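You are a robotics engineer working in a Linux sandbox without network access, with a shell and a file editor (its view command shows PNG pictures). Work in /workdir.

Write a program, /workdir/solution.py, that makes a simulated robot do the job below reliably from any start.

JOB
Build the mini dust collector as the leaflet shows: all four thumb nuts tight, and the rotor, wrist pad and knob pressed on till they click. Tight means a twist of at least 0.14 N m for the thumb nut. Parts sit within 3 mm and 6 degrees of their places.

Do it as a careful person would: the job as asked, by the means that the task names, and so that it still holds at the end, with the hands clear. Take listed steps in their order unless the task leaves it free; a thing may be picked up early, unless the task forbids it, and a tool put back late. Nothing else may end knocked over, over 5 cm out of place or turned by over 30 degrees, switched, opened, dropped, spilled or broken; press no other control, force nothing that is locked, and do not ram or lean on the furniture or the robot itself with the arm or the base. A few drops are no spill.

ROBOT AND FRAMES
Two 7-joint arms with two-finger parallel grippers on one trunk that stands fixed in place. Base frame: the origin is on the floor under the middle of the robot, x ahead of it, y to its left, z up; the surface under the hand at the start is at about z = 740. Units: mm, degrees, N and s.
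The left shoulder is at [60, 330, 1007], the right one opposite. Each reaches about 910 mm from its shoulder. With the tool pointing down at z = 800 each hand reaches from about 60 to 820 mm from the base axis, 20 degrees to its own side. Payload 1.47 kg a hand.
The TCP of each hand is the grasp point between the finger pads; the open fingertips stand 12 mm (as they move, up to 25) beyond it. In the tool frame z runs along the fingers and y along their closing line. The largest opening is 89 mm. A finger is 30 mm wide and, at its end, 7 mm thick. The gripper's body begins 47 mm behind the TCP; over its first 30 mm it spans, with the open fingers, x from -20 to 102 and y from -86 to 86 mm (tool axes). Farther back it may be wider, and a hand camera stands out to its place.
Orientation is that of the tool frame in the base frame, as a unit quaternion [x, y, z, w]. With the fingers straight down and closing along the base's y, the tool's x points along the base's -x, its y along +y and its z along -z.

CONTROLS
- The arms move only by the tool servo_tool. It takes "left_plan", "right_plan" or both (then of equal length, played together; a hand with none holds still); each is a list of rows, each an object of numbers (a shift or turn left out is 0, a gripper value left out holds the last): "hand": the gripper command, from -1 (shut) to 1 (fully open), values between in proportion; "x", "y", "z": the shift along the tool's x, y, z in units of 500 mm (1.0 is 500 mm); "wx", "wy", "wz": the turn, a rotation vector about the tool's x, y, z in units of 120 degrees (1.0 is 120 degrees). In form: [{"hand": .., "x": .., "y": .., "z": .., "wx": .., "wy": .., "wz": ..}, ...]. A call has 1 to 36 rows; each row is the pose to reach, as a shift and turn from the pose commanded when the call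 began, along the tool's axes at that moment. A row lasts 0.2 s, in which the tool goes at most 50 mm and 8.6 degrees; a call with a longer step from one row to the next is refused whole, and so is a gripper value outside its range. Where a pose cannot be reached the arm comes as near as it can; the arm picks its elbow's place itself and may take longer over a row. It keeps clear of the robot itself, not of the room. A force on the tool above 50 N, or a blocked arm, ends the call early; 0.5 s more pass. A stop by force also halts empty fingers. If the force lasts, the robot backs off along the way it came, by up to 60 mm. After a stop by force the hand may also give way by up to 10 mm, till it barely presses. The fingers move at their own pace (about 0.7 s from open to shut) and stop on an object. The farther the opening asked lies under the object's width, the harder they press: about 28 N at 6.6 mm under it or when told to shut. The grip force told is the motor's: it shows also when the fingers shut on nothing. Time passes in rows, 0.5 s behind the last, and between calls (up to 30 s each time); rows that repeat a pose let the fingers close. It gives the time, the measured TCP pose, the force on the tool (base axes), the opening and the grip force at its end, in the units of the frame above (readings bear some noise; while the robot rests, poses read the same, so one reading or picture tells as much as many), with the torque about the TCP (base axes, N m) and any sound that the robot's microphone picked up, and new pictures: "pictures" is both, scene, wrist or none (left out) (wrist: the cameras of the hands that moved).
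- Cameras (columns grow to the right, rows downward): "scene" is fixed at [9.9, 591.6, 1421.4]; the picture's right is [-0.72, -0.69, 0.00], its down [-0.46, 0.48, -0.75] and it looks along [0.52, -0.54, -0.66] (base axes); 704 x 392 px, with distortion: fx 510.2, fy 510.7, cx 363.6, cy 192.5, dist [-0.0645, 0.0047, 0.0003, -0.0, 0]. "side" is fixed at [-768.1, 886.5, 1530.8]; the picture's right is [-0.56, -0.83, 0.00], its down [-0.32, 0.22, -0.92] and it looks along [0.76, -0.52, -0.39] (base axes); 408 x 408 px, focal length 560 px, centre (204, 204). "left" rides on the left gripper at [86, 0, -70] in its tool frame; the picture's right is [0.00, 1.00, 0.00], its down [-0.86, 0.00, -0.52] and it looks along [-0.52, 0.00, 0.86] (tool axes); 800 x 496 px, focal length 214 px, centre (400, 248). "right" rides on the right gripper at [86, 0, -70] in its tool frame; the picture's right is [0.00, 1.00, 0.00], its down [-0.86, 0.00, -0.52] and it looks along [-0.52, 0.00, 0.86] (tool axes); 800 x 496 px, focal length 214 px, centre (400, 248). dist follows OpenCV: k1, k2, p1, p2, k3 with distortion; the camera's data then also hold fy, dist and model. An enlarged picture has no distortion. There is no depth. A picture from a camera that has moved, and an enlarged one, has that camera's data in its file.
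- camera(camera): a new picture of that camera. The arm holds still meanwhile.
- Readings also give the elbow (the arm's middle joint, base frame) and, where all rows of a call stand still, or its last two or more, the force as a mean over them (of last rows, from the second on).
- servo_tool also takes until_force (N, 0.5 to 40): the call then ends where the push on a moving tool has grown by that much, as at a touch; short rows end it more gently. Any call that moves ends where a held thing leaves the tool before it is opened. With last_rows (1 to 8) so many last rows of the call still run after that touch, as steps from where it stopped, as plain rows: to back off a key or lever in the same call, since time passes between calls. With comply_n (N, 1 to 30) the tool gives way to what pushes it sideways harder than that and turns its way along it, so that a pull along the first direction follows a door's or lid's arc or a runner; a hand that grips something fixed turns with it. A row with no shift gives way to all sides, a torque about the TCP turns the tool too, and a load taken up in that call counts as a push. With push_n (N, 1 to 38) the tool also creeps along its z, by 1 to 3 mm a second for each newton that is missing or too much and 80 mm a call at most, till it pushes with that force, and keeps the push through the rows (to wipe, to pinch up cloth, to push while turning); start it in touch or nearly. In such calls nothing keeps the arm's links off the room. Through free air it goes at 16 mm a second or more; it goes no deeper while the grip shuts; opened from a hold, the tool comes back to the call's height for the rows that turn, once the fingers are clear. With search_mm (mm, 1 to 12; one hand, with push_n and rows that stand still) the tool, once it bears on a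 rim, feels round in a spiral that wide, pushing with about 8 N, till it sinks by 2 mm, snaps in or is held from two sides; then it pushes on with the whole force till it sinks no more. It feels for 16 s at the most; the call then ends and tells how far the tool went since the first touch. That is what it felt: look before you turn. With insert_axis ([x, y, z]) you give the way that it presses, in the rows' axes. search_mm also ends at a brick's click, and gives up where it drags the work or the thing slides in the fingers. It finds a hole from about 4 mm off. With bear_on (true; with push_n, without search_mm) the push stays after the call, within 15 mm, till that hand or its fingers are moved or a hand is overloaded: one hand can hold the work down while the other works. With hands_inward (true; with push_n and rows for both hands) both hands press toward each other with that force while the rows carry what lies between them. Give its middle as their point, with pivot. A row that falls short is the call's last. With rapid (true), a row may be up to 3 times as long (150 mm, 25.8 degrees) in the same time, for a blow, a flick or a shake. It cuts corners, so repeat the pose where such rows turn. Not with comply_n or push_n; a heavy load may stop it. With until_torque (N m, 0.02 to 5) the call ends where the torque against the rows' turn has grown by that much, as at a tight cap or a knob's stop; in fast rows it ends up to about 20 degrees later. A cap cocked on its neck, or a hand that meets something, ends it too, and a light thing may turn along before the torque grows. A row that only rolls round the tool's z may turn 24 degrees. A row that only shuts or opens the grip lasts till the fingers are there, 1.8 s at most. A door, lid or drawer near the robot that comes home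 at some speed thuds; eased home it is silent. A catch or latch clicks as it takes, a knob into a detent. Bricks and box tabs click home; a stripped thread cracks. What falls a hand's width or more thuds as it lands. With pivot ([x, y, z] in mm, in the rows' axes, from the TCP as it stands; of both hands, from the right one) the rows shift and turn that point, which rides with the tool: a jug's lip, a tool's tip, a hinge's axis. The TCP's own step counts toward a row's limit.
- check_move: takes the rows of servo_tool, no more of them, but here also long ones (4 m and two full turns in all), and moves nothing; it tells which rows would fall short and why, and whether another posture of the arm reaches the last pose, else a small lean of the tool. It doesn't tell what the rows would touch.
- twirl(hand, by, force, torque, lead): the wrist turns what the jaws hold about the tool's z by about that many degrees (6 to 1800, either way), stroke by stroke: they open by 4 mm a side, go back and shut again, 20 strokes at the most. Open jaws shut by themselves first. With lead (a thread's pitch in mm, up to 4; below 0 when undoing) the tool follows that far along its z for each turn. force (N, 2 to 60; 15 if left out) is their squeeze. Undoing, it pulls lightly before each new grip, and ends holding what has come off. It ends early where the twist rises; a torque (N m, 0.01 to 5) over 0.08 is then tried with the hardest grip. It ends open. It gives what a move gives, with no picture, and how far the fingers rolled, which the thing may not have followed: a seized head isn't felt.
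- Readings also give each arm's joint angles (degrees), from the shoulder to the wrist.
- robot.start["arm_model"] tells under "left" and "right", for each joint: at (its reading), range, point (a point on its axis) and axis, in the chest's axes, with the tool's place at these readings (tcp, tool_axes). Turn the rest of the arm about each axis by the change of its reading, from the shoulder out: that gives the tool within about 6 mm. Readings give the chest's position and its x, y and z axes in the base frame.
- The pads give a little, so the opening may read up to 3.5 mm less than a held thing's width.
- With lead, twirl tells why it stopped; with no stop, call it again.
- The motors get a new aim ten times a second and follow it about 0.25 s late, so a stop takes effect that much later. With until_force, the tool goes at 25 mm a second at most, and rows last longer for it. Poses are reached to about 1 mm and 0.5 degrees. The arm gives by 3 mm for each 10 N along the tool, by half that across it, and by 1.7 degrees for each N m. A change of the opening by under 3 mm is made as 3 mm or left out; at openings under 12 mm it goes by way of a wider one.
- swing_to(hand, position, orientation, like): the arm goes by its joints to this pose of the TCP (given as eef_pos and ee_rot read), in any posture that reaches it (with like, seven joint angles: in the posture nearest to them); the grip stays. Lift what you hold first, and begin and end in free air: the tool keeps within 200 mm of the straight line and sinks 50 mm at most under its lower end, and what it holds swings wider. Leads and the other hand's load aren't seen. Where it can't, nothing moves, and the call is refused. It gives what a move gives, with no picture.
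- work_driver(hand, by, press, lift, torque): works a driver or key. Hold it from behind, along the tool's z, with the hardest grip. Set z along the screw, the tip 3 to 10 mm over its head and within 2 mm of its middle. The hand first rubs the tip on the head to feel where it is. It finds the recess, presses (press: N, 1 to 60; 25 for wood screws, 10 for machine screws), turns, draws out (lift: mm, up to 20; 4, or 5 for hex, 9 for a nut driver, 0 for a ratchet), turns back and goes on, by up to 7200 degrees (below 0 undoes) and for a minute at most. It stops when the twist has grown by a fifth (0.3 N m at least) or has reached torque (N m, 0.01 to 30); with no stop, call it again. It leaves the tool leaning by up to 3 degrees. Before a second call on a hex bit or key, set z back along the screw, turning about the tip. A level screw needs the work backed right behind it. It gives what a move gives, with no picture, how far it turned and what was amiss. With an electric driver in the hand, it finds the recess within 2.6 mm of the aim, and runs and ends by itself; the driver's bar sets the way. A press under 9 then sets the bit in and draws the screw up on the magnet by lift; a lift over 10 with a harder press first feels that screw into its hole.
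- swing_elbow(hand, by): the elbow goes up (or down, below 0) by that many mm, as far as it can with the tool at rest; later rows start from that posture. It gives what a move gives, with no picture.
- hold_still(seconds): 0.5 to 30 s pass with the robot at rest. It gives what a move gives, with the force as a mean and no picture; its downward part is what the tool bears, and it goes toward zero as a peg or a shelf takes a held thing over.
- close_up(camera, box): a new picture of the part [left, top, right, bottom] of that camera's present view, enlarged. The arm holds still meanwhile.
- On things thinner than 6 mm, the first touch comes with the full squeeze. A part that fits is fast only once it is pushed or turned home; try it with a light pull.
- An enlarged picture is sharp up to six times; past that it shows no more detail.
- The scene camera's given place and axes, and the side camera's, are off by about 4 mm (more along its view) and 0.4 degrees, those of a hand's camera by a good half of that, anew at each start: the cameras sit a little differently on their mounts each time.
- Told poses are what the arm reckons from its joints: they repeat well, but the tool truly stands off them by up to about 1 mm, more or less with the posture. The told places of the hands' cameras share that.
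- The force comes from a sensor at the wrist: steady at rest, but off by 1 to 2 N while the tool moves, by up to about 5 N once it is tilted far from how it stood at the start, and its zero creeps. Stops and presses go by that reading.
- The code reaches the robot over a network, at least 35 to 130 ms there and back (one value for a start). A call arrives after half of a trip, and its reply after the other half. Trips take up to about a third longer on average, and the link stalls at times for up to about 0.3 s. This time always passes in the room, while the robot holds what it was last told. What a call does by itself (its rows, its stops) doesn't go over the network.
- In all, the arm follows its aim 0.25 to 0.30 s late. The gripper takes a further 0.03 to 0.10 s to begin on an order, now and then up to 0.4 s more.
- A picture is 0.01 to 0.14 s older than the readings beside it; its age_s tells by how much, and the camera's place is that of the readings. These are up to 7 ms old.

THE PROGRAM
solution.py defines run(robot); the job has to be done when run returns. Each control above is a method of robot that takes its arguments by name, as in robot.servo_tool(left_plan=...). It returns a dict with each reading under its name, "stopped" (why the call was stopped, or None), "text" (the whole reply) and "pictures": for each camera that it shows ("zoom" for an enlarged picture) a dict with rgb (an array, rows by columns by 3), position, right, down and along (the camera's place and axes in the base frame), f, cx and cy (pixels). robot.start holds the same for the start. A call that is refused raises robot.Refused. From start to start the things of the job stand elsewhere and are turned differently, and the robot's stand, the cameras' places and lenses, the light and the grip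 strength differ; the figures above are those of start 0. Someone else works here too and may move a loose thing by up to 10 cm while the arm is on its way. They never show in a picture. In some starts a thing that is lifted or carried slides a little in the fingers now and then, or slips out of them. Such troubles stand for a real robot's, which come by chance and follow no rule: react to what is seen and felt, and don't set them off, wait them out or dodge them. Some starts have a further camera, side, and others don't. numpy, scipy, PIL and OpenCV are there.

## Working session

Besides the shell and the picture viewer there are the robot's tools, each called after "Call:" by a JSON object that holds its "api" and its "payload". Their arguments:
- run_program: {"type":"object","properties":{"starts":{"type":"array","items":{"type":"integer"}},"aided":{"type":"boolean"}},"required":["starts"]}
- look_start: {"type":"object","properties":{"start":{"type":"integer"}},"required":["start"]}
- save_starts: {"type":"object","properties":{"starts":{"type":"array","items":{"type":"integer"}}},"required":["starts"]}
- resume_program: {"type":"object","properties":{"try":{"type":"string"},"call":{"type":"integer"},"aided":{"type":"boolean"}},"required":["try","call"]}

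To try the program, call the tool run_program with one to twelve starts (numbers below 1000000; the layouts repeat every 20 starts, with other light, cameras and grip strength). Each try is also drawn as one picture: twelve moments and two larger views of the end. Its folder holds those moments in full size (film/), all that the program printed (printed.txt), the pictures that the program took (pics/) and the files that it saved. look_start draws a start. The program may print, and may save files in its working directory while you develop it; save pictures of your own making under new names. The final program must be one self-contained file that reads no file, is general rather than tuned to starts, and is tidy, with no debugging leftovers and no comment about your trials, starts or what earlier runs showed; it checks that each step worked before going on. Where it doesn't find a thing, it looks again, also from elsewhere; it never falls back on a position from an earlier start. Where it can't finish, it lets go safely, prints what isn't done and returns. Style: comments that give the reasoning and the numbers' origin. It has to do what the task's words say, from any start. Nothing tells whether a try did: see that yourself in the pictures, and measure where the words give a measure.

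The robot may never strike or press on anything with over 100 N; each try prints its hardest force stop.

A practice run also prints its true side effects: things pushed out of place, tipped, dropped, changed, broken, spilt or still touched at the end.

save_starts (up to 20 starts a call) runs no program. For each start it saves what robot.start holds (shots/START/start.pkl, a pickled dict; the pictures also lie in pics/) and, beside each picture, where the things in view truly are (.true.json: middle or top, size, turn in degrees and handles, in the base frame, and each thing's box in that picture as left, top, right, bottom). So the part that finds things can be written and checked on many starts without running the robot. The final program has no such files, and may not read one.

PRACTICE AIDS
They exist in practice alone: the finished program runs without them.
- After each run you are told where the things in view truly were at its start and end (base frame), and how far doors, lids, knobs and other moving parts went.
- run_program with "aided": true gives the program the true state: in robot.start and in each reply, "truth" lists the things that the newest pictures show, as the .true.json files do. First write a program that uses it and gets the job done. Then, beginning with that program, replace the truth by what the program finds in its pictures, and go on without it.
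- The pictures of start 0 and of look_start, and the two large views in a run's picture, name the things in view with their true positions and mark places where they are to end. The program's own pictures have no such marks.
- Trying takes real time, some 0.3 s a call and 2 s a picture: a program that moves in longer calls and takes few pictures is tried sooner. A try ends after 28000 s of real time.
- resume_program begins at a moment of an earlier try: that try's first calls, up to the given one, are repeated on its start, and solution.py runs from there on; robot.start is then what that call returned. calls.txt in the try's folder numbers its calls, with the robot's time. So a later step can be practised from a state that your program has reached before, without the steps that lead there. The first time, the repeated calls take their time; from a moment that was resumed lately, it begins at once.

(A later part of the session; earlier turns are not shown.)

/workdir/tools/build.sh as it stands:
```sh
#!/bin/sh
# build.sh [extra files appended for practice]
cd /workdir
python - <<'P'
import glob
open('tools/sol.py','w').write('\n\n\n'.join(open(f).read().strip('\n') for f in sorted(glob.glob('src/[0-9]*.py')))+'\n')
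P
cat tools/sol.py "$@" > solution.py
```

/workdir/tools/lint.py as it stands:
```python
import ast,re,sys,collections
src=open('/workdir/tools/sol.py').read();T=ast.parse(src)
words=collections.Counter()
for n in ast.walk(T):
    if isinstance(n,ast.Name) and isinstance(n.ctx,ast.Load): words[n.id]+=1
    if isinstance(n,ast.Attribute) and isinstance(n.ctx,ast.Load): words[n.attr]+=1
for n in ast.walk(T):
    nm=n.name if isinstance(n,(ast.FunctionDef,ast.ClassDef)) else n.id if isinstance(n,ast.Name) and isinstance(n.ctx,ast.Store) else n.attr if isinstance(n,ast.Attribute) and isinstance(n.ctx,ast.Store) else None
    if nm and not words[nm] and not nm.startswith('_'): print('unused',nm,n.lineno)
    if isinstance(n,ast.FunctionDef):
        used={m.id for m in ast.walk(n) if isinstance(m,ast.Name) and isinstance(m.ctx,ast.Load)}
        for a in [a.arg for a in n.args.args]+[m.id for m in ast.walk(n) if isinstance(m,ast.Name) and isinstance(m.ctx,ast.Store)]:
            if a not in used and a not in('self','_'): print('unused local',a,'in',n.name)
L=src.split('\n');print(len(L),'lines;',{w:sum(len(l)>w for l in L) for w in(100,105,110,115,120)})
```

```bash
cd /workdir && export PYTHONPATH=$PYTHONPATH:tools; cat tools/tracks.py; cat tools/t4.py; sed -n 700,712p runs/024_start295/log.txt | cut -c1-150
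```

```text
"""tracks.py GLOB: loaded tracks of small parts, drawn over the table"""
from data import *
ims=[]
for d in sorted(glob.glob(f'/workdir/runs/{sys.argv[1]}')):
    L=calls(d);ls=open(d+'/log.txt').read().split('\n');M=mounts(d,L);sc=Scene()
    Survey([view(L,M,i) for i,c in enumerate(L) if c[0]=='camera' and c[1]['camera']!='scene'][:6]).map_ground(sc)
    im=np.dstack([60*(sc.inland>0)+50*sc.mats]*3).astype(np.uint8);on=False;k=None
    T=next((c[2]['truth'] for c in L[::-1] if isinstance(c[2],dict) and any(t['name']==NAME['base'] for t in c[2].get('truth') or [])),[])
    for t in T:
        if t['name']==NAME['base']: paint(im,apply(shift(*t['centre'])@turn(z=t['yaw']),SHAPES['base'].corners),(90,60,130))
    for l in ls:
        if l.startswith('>> take_hold'): k=l.split()[2]
        if l.startswith('>>'): on=l.startswith('>> set_in') and k in SMALL
        elif on and re.match(r'#\d+ [\d.]+s . n',l):
            i=int(l.split()[0][1:]);h='left' if 'left_plan' in L[i][1] else 'right';r=next(L[j][2] for j in range(i-1,-1,-1) if isinstance(L[j][2],dict) and h+'_eef_pos' in L[j][2])
            R=Rotation.from_quat(r[h+'_ee_rot'])
            for row in L[i][1][h+'_plan']:
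                p=r[h+'_eef_pos']+R.apply([500*row[a] for a in 'xyz']);c=int(np.clip((p[2]-790)*4,0,255))
                cv2.circle(im,(int(p[1]-MAP_CORNER[1]),int(p[0]-MAP_CORNER[0])),3,{'knob':(255,255-c,255),'nut':(0,255-c//2,255),'damper':(200-c//2,200,0)}[k],-1)
    im=np.ascontiguousarray(im[::-1,::-1][320:800,330:1030]);cv2.putText(im,d[-3:],(5,30),0,1,(0,255,255),2);ims.append(cv2.resize(im,None,fx=.55,fy=.55,interpolation=cv2.INTER_AREA))
tile(ims,4)
from data import *
from fake import Fake
for s in map(int,sys.argv[1:]) if sys.argv[1:] else STARTS:
    sc=saved_scene(s);sc.things=[Thing(*t) for t in pickle.load(open(f'/workdir/pics/fine{s}.pkl','rb'))];L=Link(Fake(s%20));arms=[Arm(L,h) for h in('left','right')];t0=time.time()
    b=sc.of_kind('base')[0];b.built_in=True;w=plan_pull(sc,arms);o=[f'pull{w[:2].round()}'+(picks(sc,arms,b)[0].arm.side[0] if w.any() else '')];b.pose=shift(*w)@b.pose
    d=lambda p:f"{p.arm.side[0]}{p.cost:.1f}"+(f"p{p.grasp.pitch:.0f}o{p.grasp.offset}" if p.grasp.pitch or p.grasp.offset else '')+(f'({tilt_of(p.thing.pose):.0f})' if tilt_of(p.thing.pose)>8 else '')
    for st in STEPS:
        r=st.kind[:2]+':';th=sc.loose(st.kind)[0]
        for i in range(4):
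            ch=[c for c in(picks(sc,arms,t) for t in sc.loose(st.kind)) if c];pl=[p for p in(plan_fitting(sc,st,c,st.pitch) for c in ch) if p]
            if pl: p=min(pl,key=lambda p:p[0].cost)[0];r+=d(p);th=p.thing;break
            try: p,rest=plan_clearing(sc,arms,st,ch)
            except Trouble as e: r+='!!'+str(e);break
            t=p.thing;r+=t.kind[:2]+d(p)+'>';P=rest@inv(p.grasp.tool);c=apply(P,t.shape.middle)
            t.pose=P if 60<tilt_of(P)<120 else shift(*c[:2],740+6*sc.mats[tuple(np.int32(c[:2]-MAP_CORNER))].item())@turn(z=yaw_of(P))
        th.pose=sc.of_kind(st.host)[0].pose@st.seat;th.built_in=True
        if st.kind=='nut': r+=f'/{plan_stroke(sc,p.arm,apply(th.pose,(0,0,28)))[1]}'
        o.append(r)
    print(s,f'{time.time()-t0:.0f}s',*o)
>> take_hold nut left cost0.7 p0 o0 open36 [496.03 209.68 774.29] y-145.7 t180.0 cpu89
#447 867.5s l n13 g36 p [496.8, 209.9, 851.9] y-145.6 t0.4 q51 F [0.0, -0.2, -0.2] T [0.04, 0.04, 0.01] gap 36.5 0.0
#448 870.7s l n13 until_force=4 p [496.0, 209.3, 791.0] y-145.6 t0.4 q53 F [-0.4, 0.0, 0.3] T [-0.01, -0.03, 0.02] gap 36.5 0.0
#449 close_up left [356, 237, 439, 320]
   fit nut [496.06 209.62 745.72] y-4.2 t0.1 d [ 0.03 -0.08 -0.01] [ 0.1 -0.  -0. ] s0.96 n163 R[ 0.1  0.  -4.2]
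#450 872.9s l n7 until_force=3 p [495.8, 210.2, 774.7] y-145.6 t0.3 q54 F [-0.3, 0.2, 0.3] T [-0.02, -0.01, 0.02] gap 36.5 0.0
#451 874.7s l n5 g0 p [496.7, 209.6, 774.7] y-145.6 t0.3 q54 F [-0.3, 0.4, 0.4] T [-0.02, -0.01, 0.01] gap 22.0 27.9
>> set_in left thumb nut 3  cpu89
#452 879.6s l n20 p [475.6, 36.8, 815.7] y171.2 t0.4 q35 F [0.1, 0.1, 0.0] T [0.0, 0.05, 0.01] gap 22.0 28.0
#453 883.2s l n15 p [459.4, -103.2, 840.4] y136.0 t0.1 q16 F [-0.2, 0.0, -0.4] T [0.01, 0.0, 0.01] gap 22.0 28.4
#454 884.7s l n4 g52 p [454.8, -146.8, 836.8] y125.4 t0.1 q9 F [0.1, 0.1, 0.1] T [-0.01, 0.04, 0.02] gap 51.9 0.0
DROP nut 37 41 [ 457. -125.  818.]
!! TROUBLE set_in dropped for practice
```

```bash
cd /workdir && export PYTHONPATH=$PYTHONPATH:tools; timeout 500 python -u tools/tracks.py '024_*'; grep -n '"frame": Shape' -B12 -A8 src/20_shapes.py
```

```text
136-               + [box(70 * BOTH, ys, (0, 71)) for ys in ((-92.5, -35), (79, 92.5))])
137-FRAME_WALLS = [Body(apply(turn(z=angle), grid(xs, ys, (0, 20))))
138-               for start, xs, ys in ((0, (43.2, 49), (-49, 49)), (45, (43.2, 56), (-13, 13)))
139-               for angle in range(start, 360, 90)]
140-FILTER_WALLS = [Body(apply(turn(z=angle), grid((52, 56), (-56, 56), (0, 13))))
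141-                for angle in range(0, 360, 90)]
142-SLAT_EDGES = grid(29 * BOTH, np.arange(-46.5, 47, 3), [3], [1], [0], [0])
143-
144-SHAPES = {
145-    "base": Shape([PLATE, POWER_BLOCK, *STUD_BODIES], [ring(7.1, 12, x, y) for x, y in STUDS],
146-                  LIPS),
147-    "damper": Shape([drum(8, (0, 12), rounding=0.7)], [ring(3.5, 0), ring(3.5, 12)]),
148:    "frame": Shape(marks=[ring(43.1, 20), ring(10.6, 16), *[ring(3.75, 20, *xy) for xy in HOLES]],
149-                   fillers=[*FRAME_WALLS, drum(12, (0, 16), rounding=1.5)],
150-                   skins=[box(49 * BOTH, 49 * BOTH, (0, 20), 0.5)]),
151-    "nut": Shape([drum(10.92, (3.7, 16), rounding=1), drum(6.75, (0, 4.5), rounding=0.5)],
152-                 [ring(3.1, 16), ring(10.57, 16)],
153-                 soles=[ring(3.1, 0.8), ring(6.5, 0), ring(10.57, 3.7)]),
154-    "rotor": Shape([drum(17.08, (13, 28), rounding=1)], [ring(9, 28)], [drum(40, (0, 15))]),
155-    "cover": Shape(marks=[rectangle(57 * BOTH, FAN_Y + 57 * BOTH, 71)],
156-                   fillers=[*COVER_WALLS, box((-43, 7), (-68, -60), (71, 78)),
```

View /workdir/pics/a.png

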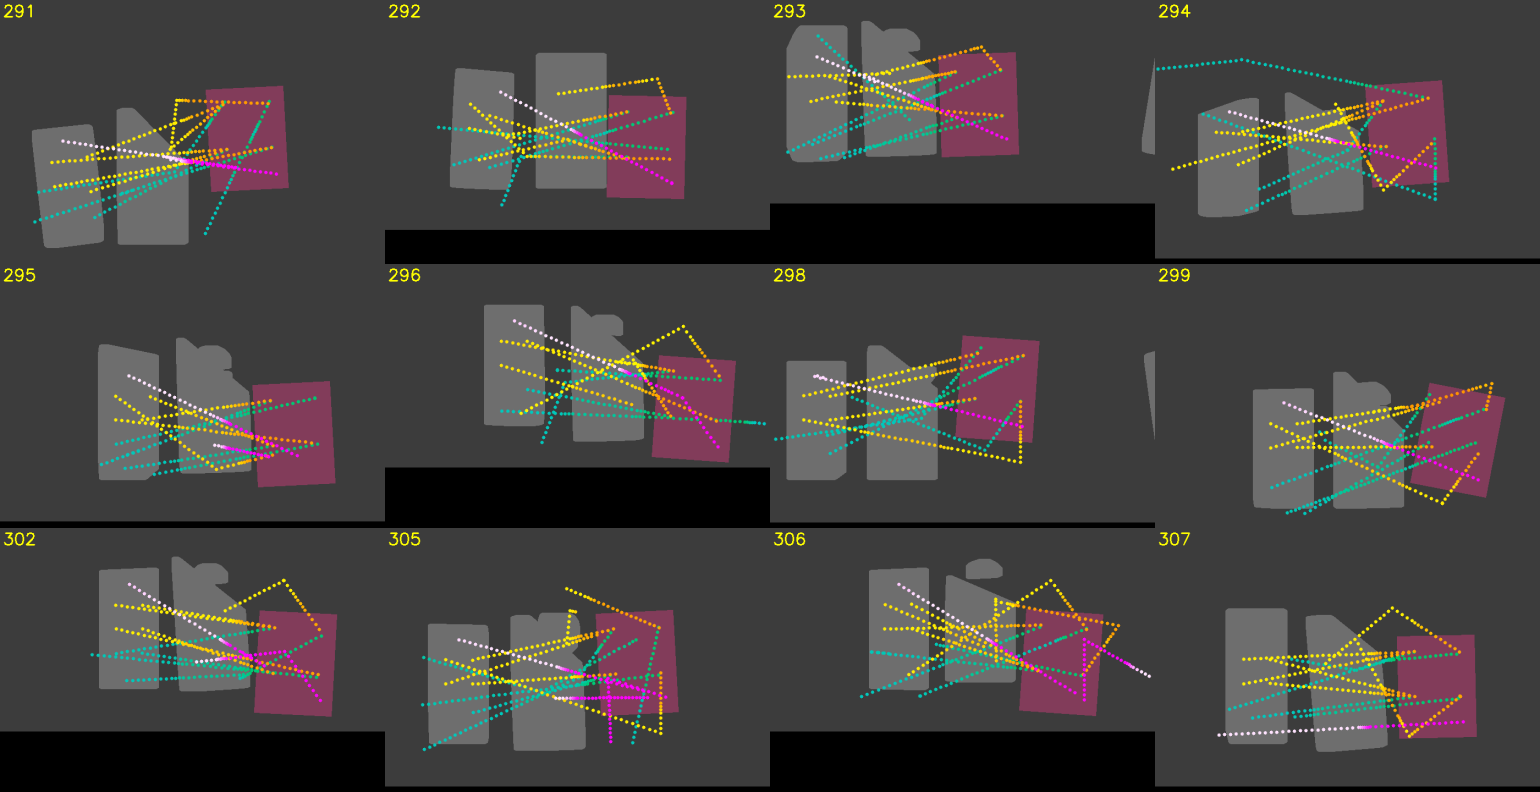

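```bash
cd /workdir && sh tools/build.sh && python tools/lint.py; cp solution.py bak/clean_025.py; rm -rf bak/src_025; cp -r src bak/src_025; tail -5 solution.py
```

```text
unused local shape in edges
2161 lines; {100: 0, 105: 0, 110: 0, 115: 0, 120: 0}
        print(f"The hands could not be drawn back: {trouble}.")
    if left:
        print("Not done:", ", ".join(step.name for step in left))
    else:
        print("The dust collector is built.")
```

Call:
{"api": "run_program", "payload": {"starts": [300,301,303,304,308,309,310,311,312,313,317,319]}}

```text
start 300: the program ran to its end; ended at 1598 s after 844 calls; force stops 0; side effects: none; picture: runs/025_start300/film.png
truly, at the start (base frame, mm): collector base middle [613.0, 6.0, 767.0], turned -80.0 degrees; rubber damper middle [444.0, 369.0, 752.0], turned 126.0 degrees; rubber damper middle [478.0, 325.0, 752.0], turned 125.0 degrees; rubber damper middle [502.0, 359.0, 752.0], turned -90.0 degrees; rubber damper middle [425.0, 333.0, 746.0], turned 169.0 degrees; fan frame middle [635.0, 195.0, 756.0], turned -87.0 degrees; collector cover middle [585.0, -168.0, 780.0], turned -90.0 degrees; pleated filter middle [441.0, -397.0, 752.0], turned 5.0 degrees; grille middle [667.0, -397.0, 754.0], turned 122.0 degrees; thumb nut middle [546.0, 359.0, 754.0], turned -90.0 degrees; thumb nut middle [552.0, 297.0, 754.0], turned 31.0 degrees; thumb nut middle [590.0, 359.0, 754.0], turned -90.0 degrees; thumb nut middle [592.0, 290.0, 754.0], turned -90.0 degrees; fan rotor middle [506.0, 187.0, 760.0], turned -87.0 degrees; wrist pad middle [662.0, 380.0, 754.0], turned -174.0 degrees; speed knob middle [627.0, 335.0, 754.0], turned -90.0 degrees
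truly, at the end (base frame, mm): collector base middle [583.0, 36.0, 767.0], turned -80.0 degrees; rubber damper middle [639.0, 87.0, 758.0], turned 82.0 degrees; rubber damper middle [557.0, 72.0, 758.0], turned -143.0 degrees; rubber damper middle [571.0, -8.0, 758.0], turned -72.0 degrees; rubber damper middle [652.0, 6.0, 758.0], turned 127.0 degrees; fan frame middle [605.0, 39.0, 774.0], turned -170.0 degrees; collector cover middle [583.0, 36.0, 789.0], turned -80.0 degrees; pleated filter middle [604.0, 41.0, 810.0], turned 100.0 degrees; grille middle [604.0, 40.0, 825.0], turned 100.0 degrees; thumb nut middle [638.0, 87.0, 792.0], turned -88.0 degrees; thumb nut middle [557.0, 73.0, 792.0], turned -68.0 degrees; thumb nut middle [571.0, -8.0, 792.0], turned -122.0 degrees; thumb nut middle [653.0, 6.0, 792.0], turned -34.0 degrees; fan rotor middle [605.0, 39.0, 782.0], turned -159.0 degrees; wrist pad middle [516.0, 44.0, 829.0], turned 100.0 degrees; speed knob middle [528.0, -21.0, 828.0], turned 136.0 degrees
thumb nut 1: the left arm was stopped: stopped in row 7 (left hand): the held thing left the tool; the commanded pose is now the measured one
grille: the right arm was stopped: stopped in row 18 (right hand): the held thing left the tool; the commanded pose is now the measured one
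The dust collector is built.

start 301: the program ran to its end; ended at 1464 s after 771 calls; force stops 0; side effects: none; picture: runs/025_start301/film.png
truly, at the start (base frame, mm): collector base middle [515.0, 11.0, 767.0], turned -88.0 degrees; rubber damper middle [338.0, 384.0, 752.0], turned 28.0 degrees; rubber damper middle [370.0, 346.0, 752.0], turned -107.0 degrees; rubber damper middle [388.0, 397.0, 749.0], turned -104.0 degrees; rubber damper middle [406.0, 293.0, 752.0], turned 11.0 degrees; fan frame middle [531.0, 187.0, 756.0], turned 89.0 degrees; collector cover middle [447.0, -192.0, 780.0], turned -90.0 degrees; pleated filter middle [317.0, -407.0, 752.0], turned -180.0 degrees; grille middle [497.0, -392.0, 754.0], turned -119.0 degrees; thumb nut middle [446.0, 359.0, 754.0], turned -90.0 degrees; thumb nut middle [446.0, 311.0, 754.0], turned -90.0 degrees; thumb nut middle [490.0, 359.0, 754.0], turned -90.0 degrees; thumb nut middle [490.0, 311.0, 754.0], turned -90.0 degrees; fan rotor middle [392.0, 196.0, 760.0], turned -90.0 degrees; wrist pad middle [564.0, 335.0, 754.0], turned -90.0 degrees; speed knob middle [527.0, 335.0, 754.0], turned -90.0 degrees
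truly, at the end (base frame, mm): collector base middle [514.0, 15.0, 767.0], turned -88.0 degrees; rubber damper middle [493.0, 55.0, 758.0], turned -51.0 degrees; rubber damper middle [575.0, 58.0, 758.0], turned -140.0 degrees; rubber damper middle [578.0, -25.0, 758.0], turned 131.0 degrees; rubber damper middle [495.0, -28.0, 758.0], turned -19.0 degrees; fan frame middle [536.0, 15.0, 774.0], turned 92.0 degrees; collector cover middle [513.0, 15.0, 789.0], turned -88.0 degrees; pleated filter middle [536.0, 16.0, 810.0], turned -88.0 degrees; grille middle [535.0, 16.0, 825.0], turned -88.0 degrees; thumb nut middle [576.0, 58.0, 792.0], turned -50.0 degrees; thumb nut middle [496.0, -27.0, 792.0], turned -136.0 degrees; thumb nut middle [493.0, 55.0, 792.0], turned -159.0 degrees; thumb nut middle [578.0, -25.0, 792.0], turned -180.0 degrees; fan rotor middle [536.0, 15.0, 782.0], turned -26.0 degrees; wrist pad middle [449.0, 32.0, 829.0], turned -88.0 degrees; speed knob middle [451.0, -34.0, 828.0], turned -135.0 degrees
rotor: the rotor is no longer where it was
The dust collector is built.

start 303: the program ran to its end; ended at 1482 s after 811 calls; force stops 0; side effects: none; picture: runs/025_start303/film.png
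truly, at the start (base frame, mm): collector base middle [597.0, -134.0, 767.0], turned -93.0 degrees; rubber damper middle [440.0, 144.0, 752.0], turned -139.0 degrees; rubber damper middle [454.0, 178.0, 752.0], turned 12.0 degrees; rubber damper middle [481.0, 250.0, 746.0], turned -149.0 degrees; rubber damper middle [432.0, 248.0, 747.0], turned -146.0 degrees; fan frame middle [570.0, 57.0, 756.0], turned -9.0 degrees; collector cover middle [602.0, -304.0, 780.0], turned 89.0 degrees; pleated filter middle [487.0, -563.0, 752.0], turned 129.0 degrees; grille middle [622.0, -463.0, 754.0], turned 102.0 degrees; thumb nut middle [546.0, 209.0, 754.0], turned -90.0 degrees; thumb nut middle [546.0, 161.0, 754.0], turned -90.0 degrees; thumb nut middle [590.0, 209.0, 754.0], turned -90.0 degrees; thumb nut middle [590.0, 161.0, 754.0], turned -90.0 degrees; fan rotor middle [456.0, 41.0, 760.0], turned -93.0 degrees; wrist pad middle [690.0, 219.0, 754.0], turned 163.0 degrees; speed knob middle [574.0, 251.0, 751.0], turned 2.0 degrees
truly, at the end (base frame, mm): collector base middle [479.0, -112.0, 767.0], turned -93.0 degrees; rubber damper middle [462.0, -70.0, 758.0], turned 139.0 degrees; rubber damper middle [545.0, -75.0, 758.0], turned 33.0 degrees; rubber damper middle [458.0, -152.0, 758.0], turned 60.0 degrees; rubber damper middle [540.0, -156.0, 758.0], turned -174.0 degrees; fan frame middle [501.0, -114.0, 774.0], turned -93.0 degrees; collector cover middle [479.0, -112.0, 789.0], turned -93.0 degrees; pleated filter middle [501.0, -113.0, 810.0], turned 87.0 degrees; grille middle [501.0, -113.0, 825.0], turned 87.0 degrees; thumb nut middle [545.0, -75.0, 792.0], turned -111.0 degrees; thumb nut middle [462.0, -70.0, 792.0], turned -117.0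 degrees; thumb nut middle [458.0, -152.0, 792.0], turned -107.0 degrees; thumb nut middle [540.0, -157.0, 792.0], turned -144.0 degrees; fan rotor middle [502.0, -114.0, 782.0], turned -166.0 degrees; wrist pad middle [416.0, -89.0, 829.0], turned 86.0 degrees; speed knob middle [412.0, -155.0, 828.0], turned 46.0 degrees
The dust collector is built.

start 304: the program ran to its end; ended at 1470 s after 783 calls; force stops 0; side effects: none; picture: runs/025_start304/film.png
truly, at the start (base frame, mm): collector base middle [545.0, -100.0, 767.0], turned -93.0 degrees; rubber damper middle [495.0, 302.0, 749.0], turned -153.0 degrees; rubber damper middle [416.0, 257.0, 752.0], turned -72.0 degrees; rubber damper middle [453.0, 279.0, 752.0], turned -72.0 degrees; rubber damper middle [410.0, 207.0, 752.0], turned -103.0 degrees; fan frame middle [581.0, 76.0, 756.0], turned -92.0 degrees; collector cover middle [481.0, -283.0, 780.0], turned -90.0 degrees; pleated filter middle [411.0, -482.0, 752.0], turned 174.0 degrees; grille middle [635.0, -515.0, 754.0], turned 154.0 degrees; thumb nut middle [497.0, 263.0, 754.0], turned -86.0 degrees; thumb nut middle [500.0, 215.0, 754.0], turned -86.0 degrees; thumb nut middle [541.0, 266.0, 754.0], turned -86.0 degrees; thumb nut middle [542.0, 187.0, 754.0], turned -91.0 degrees; fan rotor middle [452.0, 81.0, 760.0], turned -92.0 degrees; wrist pad middle [617.0, 246.0, 754.0], turned -86.0 degrees; speed knob middle [580.0, 244.0, 754.0], turned -86.0 degrees
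truly, at the end (base frame, mm): collector base middle [512.0, -73.0, 767.0], turned -94.0 degrees; rubber damper middle [572.0, -118.0, 758.0], turned 89.0 degrees; rubber damper middle [495.0, -30.0, 758.0], turned -4.0 degrees; rubber damper middle [490.0, -113.0, 758.0], turned -79.0 degrees; rubber damper middle [577.0, -37.0, 758.0], turned -147.0 degrees; fan frame middle [534.0, -75.0, 774.0], turned -94.0 degrees; collector cover middle [511.0, -74.0, 789.0], turned -94.0 degrees; pleated filter middle [534.0, -75.0, 810.0], turned 86.0 degrees; grille middle [533.0, -75.0, 825.0], turned 86.0 degrees; thumb nut middle [490.0, -113.0, 792.0], turned 114.0 degrees; thumb nut middle [578.0, -36.0, 792.0], turned -11.0 degrees; thumb nut middle [495.0, -31.0, 792.0], turned -138.0 degrees; thumb nut middle [572.0, -119.0, 792.0], turned 132.0 degrees; fan rotor middle [534.0, -75.0, 782.0], turned -141.0 degrees; wrist pad middle [449.0, -50.0, 829.0], turned -94.0 degrees; speed knob middle [444.0, -116.0, 828.0], turned -144.0 degrees
damper 3: the damper is no longer where it was
The dust collector is built.

start 308: the program ran to its end; ended at 1519 s after 795 calls; force stops 0; side effects: none; picture: runs/025_start308/film.png
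truly, at the start (base frame, mm): collector base middle [633.0, -85.0, 767.0], turned -98.0 degrees; rubber damper middle [428.0, 299.0, 747.0], turned -142.0 degrees; rubber damper middle [425.0, 216.0, 747.0], turned -90.0 degrees; rubber damper middle [470.0, 228.0, 752.0], turned 149.0 degrees; rubber damper middle [481.0, 185.0, 752.0], turned -104.0 degrees; fan frame middle [642.0, 94.0, 756.0], turned 121.0 degrees; collector cover middle [577.0, -267.0, 780.0], turned -86.0 degrees; pleated filter middle [446.0, -512.0, 752.0], turned -9.0 degrees; grille middle [606.0, -514.0, 754.0], turned -56.0 degrees; thumb nut middle [546.0, 259.0, 754.0], turned -90.0 degrees; thumb nut middle [522.0, 172.0, 749.0], turned 0.0 degrees; thumb nut middle [590.0, 259.0, 754.0], turned -90.0 degrees; thumb nut middle [590.0, 211.0, 754.0], turned -90.0 degrees; fan rotor middle [493.0, 80.0, 760.0], turned -90.0 degrees; wrist pad middle [663.0, 296.0, 753.0], turned 179.0 degrees; speed knob middle [634.0, 191.0, 754.0], turned -22.0 degrees
truly, at the end (base frame, mm): collector base middle [505.0, -72.0, 767.0], turned -98.0 degrees; rubber damper middle [480.0, -110.0, 758.0], turned 165.0 degrees; rubber damper middle [562.0, -122.0, 758.0], turned -87.0 degrees; rubber damper middle [573.0, -40.0, 758.0], turned 160.0 degrees; rubber damper middle [492.0, -29.0, 758.0], turned -108.0 degrees; fan frame middle [527.0, -76.0, 774.0], turned 82.0 degrees; collector cover middle [506.0, -73.0, 789.0], turned -98.0 degrees; pleated filter middle [529.0, -76.0, 810.0], turned -98.0 degrees; grille middle [529.0, -75.0, 825.0], turned -98.0 degrees; thumb nut middle [481.0, -110.0, 792.0], turned 134.0 degrees; thumb nut middle [562.0, -122.0, 792.0], turned -134.0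 degrees; thumb nut middle [492.0, -29.0, 792.0], turned -105.0 degrees; thumb nut middle [574.0, -40.0, 792.0], turned -165.0 degrees; fan rotor middle [528.0, -76.0, 782.0], turned -146.0 degrees; wrist pad middle [445.0, -45.0, 829.0], turned 82.0 degrees; speed knob middle [436.0, -111.0, 828.0], turned -32.0 degrees
The dust collector is built.

start 309: the program ran to its end; ended at 1555 s after 858 calls; force stops 0; side effects: none; picture: runs/025_start309/film.png
truly, at the start (base frame, mm): collector base middle [626.0, -25.0, 767.0], turned -90.0 degrees; rubber damper middle [496.0, 256.0, 752.0], turned 104.0 degrees; rubber damper middle [633.0, 338.0, 752.0], turned 100.0 degrees; rubber damper middle [477.0, 292.0, 752.0], turned -146.0 degrees; rubber damper middle [479.0, 351.0, 749.0], turned 99.0 degrees; fan frame middle [642.0, 134.0, 756.0], turned -2.0 degrees; collector cover middle [541.0, -210.0, 780.0], turned -89.0 degrees; pleated filter middle [468.0, -451.0, 752.0], turned 3.0 degrees; grille middle [647.0, -408.0, 754.0], turned 20.0 degrees; thumb nut middle [552.0, 312.0, 754.0], turned -90.0 degrees; thumb nut middle [553.0, 264.0, 754.0], turned -90.0 degrees; thumb nut middle [596.0, 312.0, 754.0], turned -90.0 degrees; thumb nut middle [597.0, 264.0, 754.0], turned -90.0 degrees; fan rotor middle [501.0, 130.0, 760.0], turned -89.0 degrees; wrist pad middle [697.0, 335.0, 753.0], turned -76.0 degrees; speed knob middle [633.0, 288.0, 754.0], turned -90.0 degrees
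truly, at the end (base frame, mm): collector base middle [560.0, -16.0, 767.0], turned -91.0 degrees; rubber damper middle [541.0, 26.0, 758.0], turned 91.0 degrees; rubber damper middle [624.0, 24.0, 758.0], turned 52.0 degrees; rubber damper middle [539.0, -57.0, 758.0], turned -171.0 degrees; rubber damper middle [622.0, -58.0, 758.0], turned -11.0 degrees; fan frame middle [582.0, -17.0, 774.0], turned -1.0 degrees; collector cover middle [559.0, -16.0, 789.0], turned -91.0 degrees; pleated filter middle [581.0, -15.0, 810.0], turned 89.0 degrees; grille middle [582.0, -16.0, 825.0], turned 89.0 degrees; thumb nut middle [624.0, 25.0, 792.0], turned -131.0 degrees; thumb nut middle [541.0, 26.0, 792.0], turned -106.0 degrees; thumb nut middle [540.0, -56.0, 792.0], turned 97.0 degrees; thumb nut middle [622.0, -58.0, 792.0], turned -138.0 degrees; fan rotor middle [583.0, -17.0, 782.0], turned -141.0 degrees; wrist pad middle [496.0, 4.0, 829.0], turned -91.0 degrees; speed knob middle [494.0, -62.0, 828.0], turned 110.0 degrees
grille: the right arm was stopped: stopped in row 7 (right hand): the held thing left the tool; the commanded pose is now the measured one
knob: the left arm was stopped: stopped in row 9 (left hand): the held thing left the tool; the commanded pose is now the measured one
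The dust collector is built.

start 310: the program ran to its end; ended at 1551 s after 812 calls; force stops 0; side effects: none; picture: runs/025_start310/film.png
truly, at the start (base frame, mm): collector base middle [656.0, -156.0, 767.0], turned -93.0 degrees; rubber damper middle [466.0, 134.0, 746.0], turned 113.0 degrees; rubber damper middle [476.0, 236.0, 746.0], turned 24.0 degrees; rubber damper middle [561.0, 158.0, 752.0], turned 126.0 degrees; rubber damper middle [676.0, 146.0, 752.0], turned 123.0 degrees; fan frame middle [628.0, 4.0, 756.0], turned -89.0 degrees; collector cover middle [635.0, -318.0, 780.0], turned -90.0 degrees; pleated filter middle [519.0, -540.0, 752.0], turned -100.0 degrees; grille middle [724.0, -516.0, 754.0], turned -148.0 degrees; thumb nut middle [596.0, 209.0, 754.0], turned -90.0 degrees; thumb nut middle [596.0, 161.0, 754.0], turned -90.0 degrees; thumb nut middle [640.0, 209.0, 754.0], turned -90.0 degrees; thumb nut middle [640.0, 161.0, 754.0], turned -90.0 degrees; fan rotor middle [499.0, 1.0, 760.0], turned -89.0 degrees; wrist pad middle [714.0, 185.0, 754.0], turned -90.0 degrees; speed knob middle [677.0, 185.0, 754.0], turned -90.0 degrees
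truly, at the end (base frame, mm): collector base middle [527.0, -148.0, 767.0], turned -94.0 degrees; rubber damper middle [592.0, -111.0, 758.0], turned 76.0 degrees; rubber damper middle [504.0, -187.0, 758.0], turned -3.0 degrees; rubber damper middle [510.0, -105.0, 758.0], turned 65.0 degrees; rubber damper middle [587.0, -192.0, 758.0], turned -179.0 degrees; fan frame middle [549.0, -150.0, 774.0], turned -4.0 degrees; collector cover middle [527.0, -148.0, 789.0], turned -94.0 degrees; pleated filter middle [549.0, -149.0, 810.0], turned -94.0 degrees; grille middle [549.0, -149.0, 825.0], turned -94.0 degrees; thumb nut middle [504.0, -187.0, 792.0], turned 166.0 degrees; thumb nut middle [592.0, -111.0, 792.0], turned -101.0 degrees; thumb nut middle [587.0, -193.0, 792.0], turned -113.0 degrees; thumb nut middle [510.0, -105.0, 792.0], turned 174.0 degrees; fan rotor middle [549.0, -150.0, 782.0], turned -125.0 degrees; wrist pad middle [464.0, -124.0, 829.0], turned -94.0 degrees; speed knob middle [459.0, -190.0, 828.0], turned -137.0 degrees
thumb nut 4: the nut is no longer where it was
The dust collector is built.

start 311: the program ran to its end; ended at 1414 s after 786 calls; force stops 0; side effects: none; picture: runs/025_start311/film.png
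truly, at the start (base frame, mm): collector base middle [530.0, -33.0, 767.0], turned -87.0 degrees; rubber damper middle [432.0, 345.0, 752.0], turned 15.0 degrees; rubber damper middle [385.0, 247.0, 752.0], turned 142.0 degrees; rubber damper middle [315.0, 317.0, 747.0], turned -83.0 degrees; rubber damper middle [378.0, 350.0, 749.0], turned 59.0 degrees; fan frame middle [521.0, 143.0, 756.0], turned -90.0 degrees; collector cover middle [442.0, -209.0, 780.0], turned -80.0 degrees; pleated filter middle [348.0, -461.0, 752.0], turned 135.0 degrees; grille middle [580.0, -463.0, 754.0], turned -139.0 degrees; thumb nut middle [441.0, 320.0, 754.0], turned -84.0 degrees; thumb nut middle [432.0, 254.0, 754.0], turned -8.0 degrees; thumb nut middle [485.0, 324.0, 754.0], turned -84.0 degrees; thumb nut middle [495.0, 260.0, 754.0], turned 78.0 degrees; fan rotor middle [392.0, 142.0, 760.0], turned -90.0 degrees; wrist pad middle [561.0, 309.0, 754.0], turned -84.0 degrees; speed knob middle [524.0, 305.0, 754.0], turned -84.0 degrees
truly, at the end (base frame, mm): collector base middle [530.0, -36.0, 767.0], turned -87.0 degrees; rubber damper middle [591.0, 8.0, 758.0], turned -112.0 degrees; rubber damper middle [509.0, 4.0, 758.0], turned -176.0 degrees; rubber damper middle [596.0, -74.0, 758.0], turned -45.0 degrees; rubber damper middle [513.0, -78.0, 758.0], turned 109.0 degrees; fan frame middle [553.0, -36.0, 774.0], turned -87.0 degrees; collector cover middle [530.0, -37.0, 789.0], turned -87.0 degrees; pleated filter middle [552.0, -35.0, 810.0], turned 93.0 degrees; grille middle [552.0, -35.0, 825.0], turned -87.0 degrees; thumb nut middle [595.0, -74.0, 792.0], turned 123.0 degrees; thumb nut middle [509.0, 4.0, 792.0], turned -98.0 degrees;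 thumb nut middle [513.0, -79.0, 792.0], turned -111.0 degrees; thumb nut middle [591.0, 8.0, 792.0], turned 90.0 degrees; fan rotor middle [553.0, -37.0, 782.0], turned 167.0 degrees; wrist pad middle [465.0, -21.0, 829.0], turned -87.0 degrees; speed knob middle [468.0, -87.0, 828.0], turned -139.0 degrees
The dust collector is built.

start 312: the program ran to its end; ended at 1426 s after 770 calls; force stops 0; side effects: none; picture: runs/025_start312/film.png
truly, at the start (base frame, mm): collector base middle [619.0, -91.0, 767.0], turned -91.0 degrees; rubber damper middle [547.0, 310.0, 747.0], turned 176.0 degrees; rubber damper middle [480.0, 293.0, 752.0], turned 12.0 degrees; rubber damper middle [407.0, 207.0, 746.0], turned 149.0 degrees; rubber damper middle [446.0, 179.0, 747.0], turned -6.0 degrees; fan frame middle [610.0, 129.0, 756.0], turned 92.0 degrees; collector cover middle [583.0, -261.0, 780.0], turned -95.0 degrees; pleated filter middle [438.0, -441.0, 752.0], turned -81.0 degrees; grille middle [615.0, -454.0, 754.0], turned 57.0 degrees; thumb nut middle [547.0, 266.0, 754.0], turned -92.0 degrees; thumb nut middle [527.0, 193.0, 754.0], turned 117.0 degrees; thumb nut middle [591.0, 264.0, 754.0], turned -92.0 degrees; thumb nut middle [569.0, 229.0, 754.0], turned 78.0 degrees; fan rotor middle [493.0, 80.0, 760.0], turned -90.0 degrees; wrist pad middle [664.0, 237.0, 754.0], turned -92.0 degrees; speed knob middle [613.0, 210.0, 754.0], turned -1.0 degrees
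truly, at the end (base frame, mm): collector base middle [515.0, -61.0, 767.0], turned -91.0 degrees; rubber damper middle [495.0, -102.0, 758.0], turned -40.0 degrees; rubber damper middle [497.0, -19.0, 758.0], turned -44.0 degrees; rubber damper middle [580.0, -22.0, 758.0], turned 87.0 degrees; rubber damper middle [577.0, -104.0, 758.0], turned 109.0 degrees; fan frame middle [538.0, -63.0, 774.0], turned 89.0 degrees; collector cover middle [515.0, -62.0, 789.0], turned -91.0 degrees; pleated filter middle [538.0, -61.0, 810.0], turned -91.0 degrees; grille middle [537.0, -61.0, 825.0], turned 89.0 degrees; thumb nut middle [579.0, -22.0, 792.0], turned -100.0 degrees; thumb nut middle [497.0, -20.0, 792.0], turned -12.0 degrees; thumb nut middle [495.0, -102.0, 792.0], turned -63.0 degrees; thumb nut middle [577.0, -104.0, 792.0], turned -163.0 degrees; fan rotor middle [538.0, -63.0, 782.0], turned -165.0 degrees; wrist pad middle [452.0, -41.0, 829.0], turned -91.0 degrees; speed knob middle [450.0, -107.0, 828.0], turned -9.0 degrees
The dust collector is built.

start 313: the program ran to its end; ended at 1513 s after 827 calls; force stops 0; side effects: none; picture: runs/025_start313/film.png
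truly, at the start (base frame, mm): collector base middle [665.0, 26.0, 767.0], turned -88.0 degrees; rubber damper middle [493.0, 284.0, 752.0], turned 101.0 degrees; rubber damper middle [492.0, 328.0, 752.0], turned -8.0 degrees; rubber damper middle [503.0, 387.0, 752.0], turned 43.0 degrees; rubber damper middle [714.0, 333.0, 752.0], turned 144.0 degrees; fan frame middle [683.0, 188.0, 756.0], turned -88.0 degrees; collector cover middle [635.0, -168.0, 780.0], turned -90.0 degrees; pleated filter middle [533.0, -402.0, 752.0], turned -169.0 degrees; grille middle [729.0, -415.0, 754.0], turned -170.0 degrees; thumb nut middle [596.0, 346.0, 754.0], turned 14.0 degrees; thumb nut middle [594.0, 300.0, 754.0], turned -178.0 degrees; thumb nut middle [640.0, 386.0, 754.0], turned -39.0 degrees; thumb nut middle [640.0, 311.0, 754.0], turned -90.0 degrees; fan rotor middle [554.0, 184.0, 760.0], turned -88.0 degrees; wrist pad middle [713.0, 394.0, 754.0], turned -27.0 degrees; speed knob middle [677.0, 335.0, 754.0], turned -90.0 degrees
truly, at the end (base frame, mm): collector base middle [584.0, 40.0, 767.0], turned -89.0 degrees; rubber damper middle [565.0, -2.0, 758.0], turned 66.0 degrees; rubber damper middle [647.0, 82.0, 758.0], turned 62.0 degrees; rubber damper middle [648.0, -1.0, 758.0], turned 128.0 degrees; rubber damper middle [565.0, 81.0, 758.0], turned 127.0 degrees; fan frame middle [607.0, 40.0, 774.0], turned 1.0 degrees; collector cover middle [584.0, 39.0, 789.0], turned -89.0 degrees; pleated filter middle [606.0, 40.0, 810.0], turned 91.0 degrees; grille middle [606.0, 40.0, 825.0], turned -89.0 degrees; thumb nut middle [566.0, -2.0, 792.0], turned 5.0 degrees; thumb nut middle [647.0, 82.0, 792.0], turned 96.0 degrees; thumb nut middle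 [564.0, 80.0, 792.0], turned -128.0 degrees; thumb nut middle [648.0, 0.0, 792.0], turned -29.0 degrees; fan rotor middle [607.0, 39.0, 782.0], turned -163.0 degrees; wrist pad middle [520.0, 57.0, 829.0], turned -89.0 degrees; speed knob middle [521.0, -9.0, 828.0], turned -42.0 degrees
thumb nut 3: the left arm was stopped: stopped in row 8 (left hand): the held thing left the tool; the commanded pose is now the measured one
The dust collector is built.

start 317: the program ran to its end; ended at 1439 s after 802 calls; force stops 0; side effects: none; picture: runs/025_start317/film.png
truly, at the start (base frame, mm): collector base middle [722.0, -30.0, 767.0], turned -92.0 degrees; rubber damper middle [608.0, 310.0, 752.0], turned -55.0 degrees; rubber damper middle [539.0, 241.0, 752.0], turned -76.0 degrees; rubber damper middle [593.0, 217.0, 747.0], turned -173.0 degrees; rubber damper middle [573.0, 262.0, 752.0], turned 54.0 degrees; fan frame middle [722.0, 130.0, 756.0], turned -90.0 degrees; collector cover middle [670.0, -216.0, 780.0], turned -83.0 degrees; pleated filter middle [559.0, -460.0, 752.0], turned -14.0 degrees; grille middle [734.0, -423.0, 754.0], turned 69.0 degrees; thumb nut middle [646.0, 309.0, 754.0], turned -90.0 degrees; thumb nut middle [646.0, 261.0, 754.0], turned -90.0 degrees; thumb nut middle [682.0, 315.0, 754.0], turned 5.0 degrees; thumb nut middle [690.0, 261.0, 754.0], turned -90.0 degrees; fan rotor middle [593.0, 130.0, 760.0], turned -90.0 degrees; wrist pad middle [777.0, 342.0, 754.0], turned 99.0 degrees; speed knob middle [720.0, 348.0, 752.0], turned 94.0 degrees
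truly, at the end (base frame, mm): collector base middle [571.0, -17.0, 767.0], turned -92.0 degrees; rubber damper middle [550.0, -57.0, 758.0], turned -100.0 degrees; rubber damper middle [636.0, 22.0, 758.0], turned 154.0 degrees; rubber damper middle [633.0, -60.0, 758.0], turned 9.0 degrees; rubber damper middle [554.0, 25.0, 758.0], turned 68.0 degrees; fan frame middle [593.0, -18.0, 774.0], turned -2.0 degrees; collector cover middle [571.0, -18.0, 789.0], turned -92.0 degrees; pleated filter middle [592.0, -18.0, 810.0], turned -92.0 degrees; grille middle [593.0, -18.0, 825.0], turned 88.0 degrees; thumb nut middle [551.0, -58.0, 792.0], turned -161.0 degrees; thumb nut middle [636.0, 22.0, 792.0], turned -78.0 degrees; thumb nut middle [633.0, -60.0, 792.0], turned -29.0 degrees; thumb nut middle [553.0, 25.0, 792.0], turned -160.0 degrees; fan rotor middle [594.0, -18.0, 782.0], turned -114.0 degrees; wrist pad middle [507.0, 3.0, 829.0], turned 88.0 degrees; speed knob middle [505.0, -62.0, 828.0], turned 137.0 degrees
wrist pad: the pad is no longer where it was
The dust collector is built.

start 319: the program ran to its end; ended at 1464 s after 796 calls; force stops 0; side effects: none; picture: runs/025_start319/film.png
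truly, at the start (base frame, mm): collector base middle [507.0, -143.0, 767.0], turned -99.0 degrees; rubber damper middle [359.0, 256.0, 747.0], turned -178.0 degrees; rubber damper middle [320.0, 180.0, 747.0], turned -86.0 degrees; rubber damper middle [328.0, 147.0, 749.0], turned 16.0 degrees; rubber damper middle [475.0, 123.0, 749.0], turned -179.0 degrees; fan frame middle [522.0, 30.0, 756.0], turned -90.0 degrees; collector cover middle [439.0, -315.0, 780.0], turned -90.0 degrees; pleated filter middle [353.0, -483.0, 752.0], turned 12.0 degrees; grille middle [566.0, -528.0, 754.0], turned 110.0 degrees; thumb nut middle [446.0, 209.0, 754.0], turned -90.0 degrees; thumb nut middle [446.0, 161.0, 754.0], turned -90.0 degrees; thumb nut middle [490.0, 209.0, 754.0], turned -90.0 degrees; thumb nut middle [490.0, 161.0, 754.0], turned -90.0 degrees; fan rotor middle [393.0, 30.0, 760.0], turned -90.0 degrees; wrist pad middle [564.0, 185.0, 754.0], turned -90.0 degrees; speed knob middle [527.0, 185.0, 754.0], turned -90.0 degrees
truly, at the end (base frame, mm): collector base middle [459.0, -125.0, 767.0], turned -100.0 degrees; rubber damper middle [514.0, -176.0, 758.0], turned -168.0 degrees; rubber damper middle [432.0, -162.0, 758.0], turned 160.0 degrees; rubber damper middle [528.0, -94.0, 758.0], turned 42.0 degrees; rubber damper middle [446.0, -81.0, 758.0], turned -121.0 degrees; fan frame middle [481.0, -129.0, 774.0], turned -10.0 degrees; collector cover middle [459.0, -124.0, 789.0], turned -100.0 degrees; pleated filter middle [482.0, -128.0, 810.0], turned 80.0 degrees; grille middle [481.0, -127.0, 825.0], turned 80.0 degrees; thumb nut middle [447.0, -81.0, 792.0], turned -112.0 degrees; thumb nut middle [528.0, -95.0, 792.0], turned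 -168.0 degrees; thumb nut middle [514.0, -176.0, 792.0], turned -157.0 degrees; thumb nut middle [433.0, -162.0, 792.0], turned 164.0 degrees; fan rotor middle [481.0, -130.0, 782.0], turned -151.0 degrees; wrist pad middle [399.0, -95.0, 829.0], turned -100.0 degrees; speed knob middle [388.0, -160.0, 828.0], turned -145.0 degrees
The dust collector is built.
```

```bash
cd /workdir; ls runs/025_start300 runs/025_start300/film; cat runs/025_start300/printed.txt | cut -c1-100; python - <<'EOF'
import glob,cv2,numpy as np
ims=[]
for d in sorted(glob.glob('/workdir/runs/025_*')):
    im=cv2.imread(d+'/film.png');ims.append(im)
print(ims[0].shape)
EOF
```

```text
runs/025_start300:
calls.txt
film
film.png
pics
printed.txt
solution.py

runs/025_start300/film:
00_0s.png
01_41s.png
02_107s.png
03_162s.png
04_238s.png
05_377s.png
06_530s.png
07_817s.png
08_957s.png
09_1122s.png
10_1383s.png
11_1598s.png
thumb nut 1: the left arm was stopped: stopped in row 7 (left hand): the held thing left the tool; t
grille: the right arm was stopped: stopped in row 18 (right hand): the held thing left the tool; the
The dust collector is built.
(1000, 1280, 3)
```

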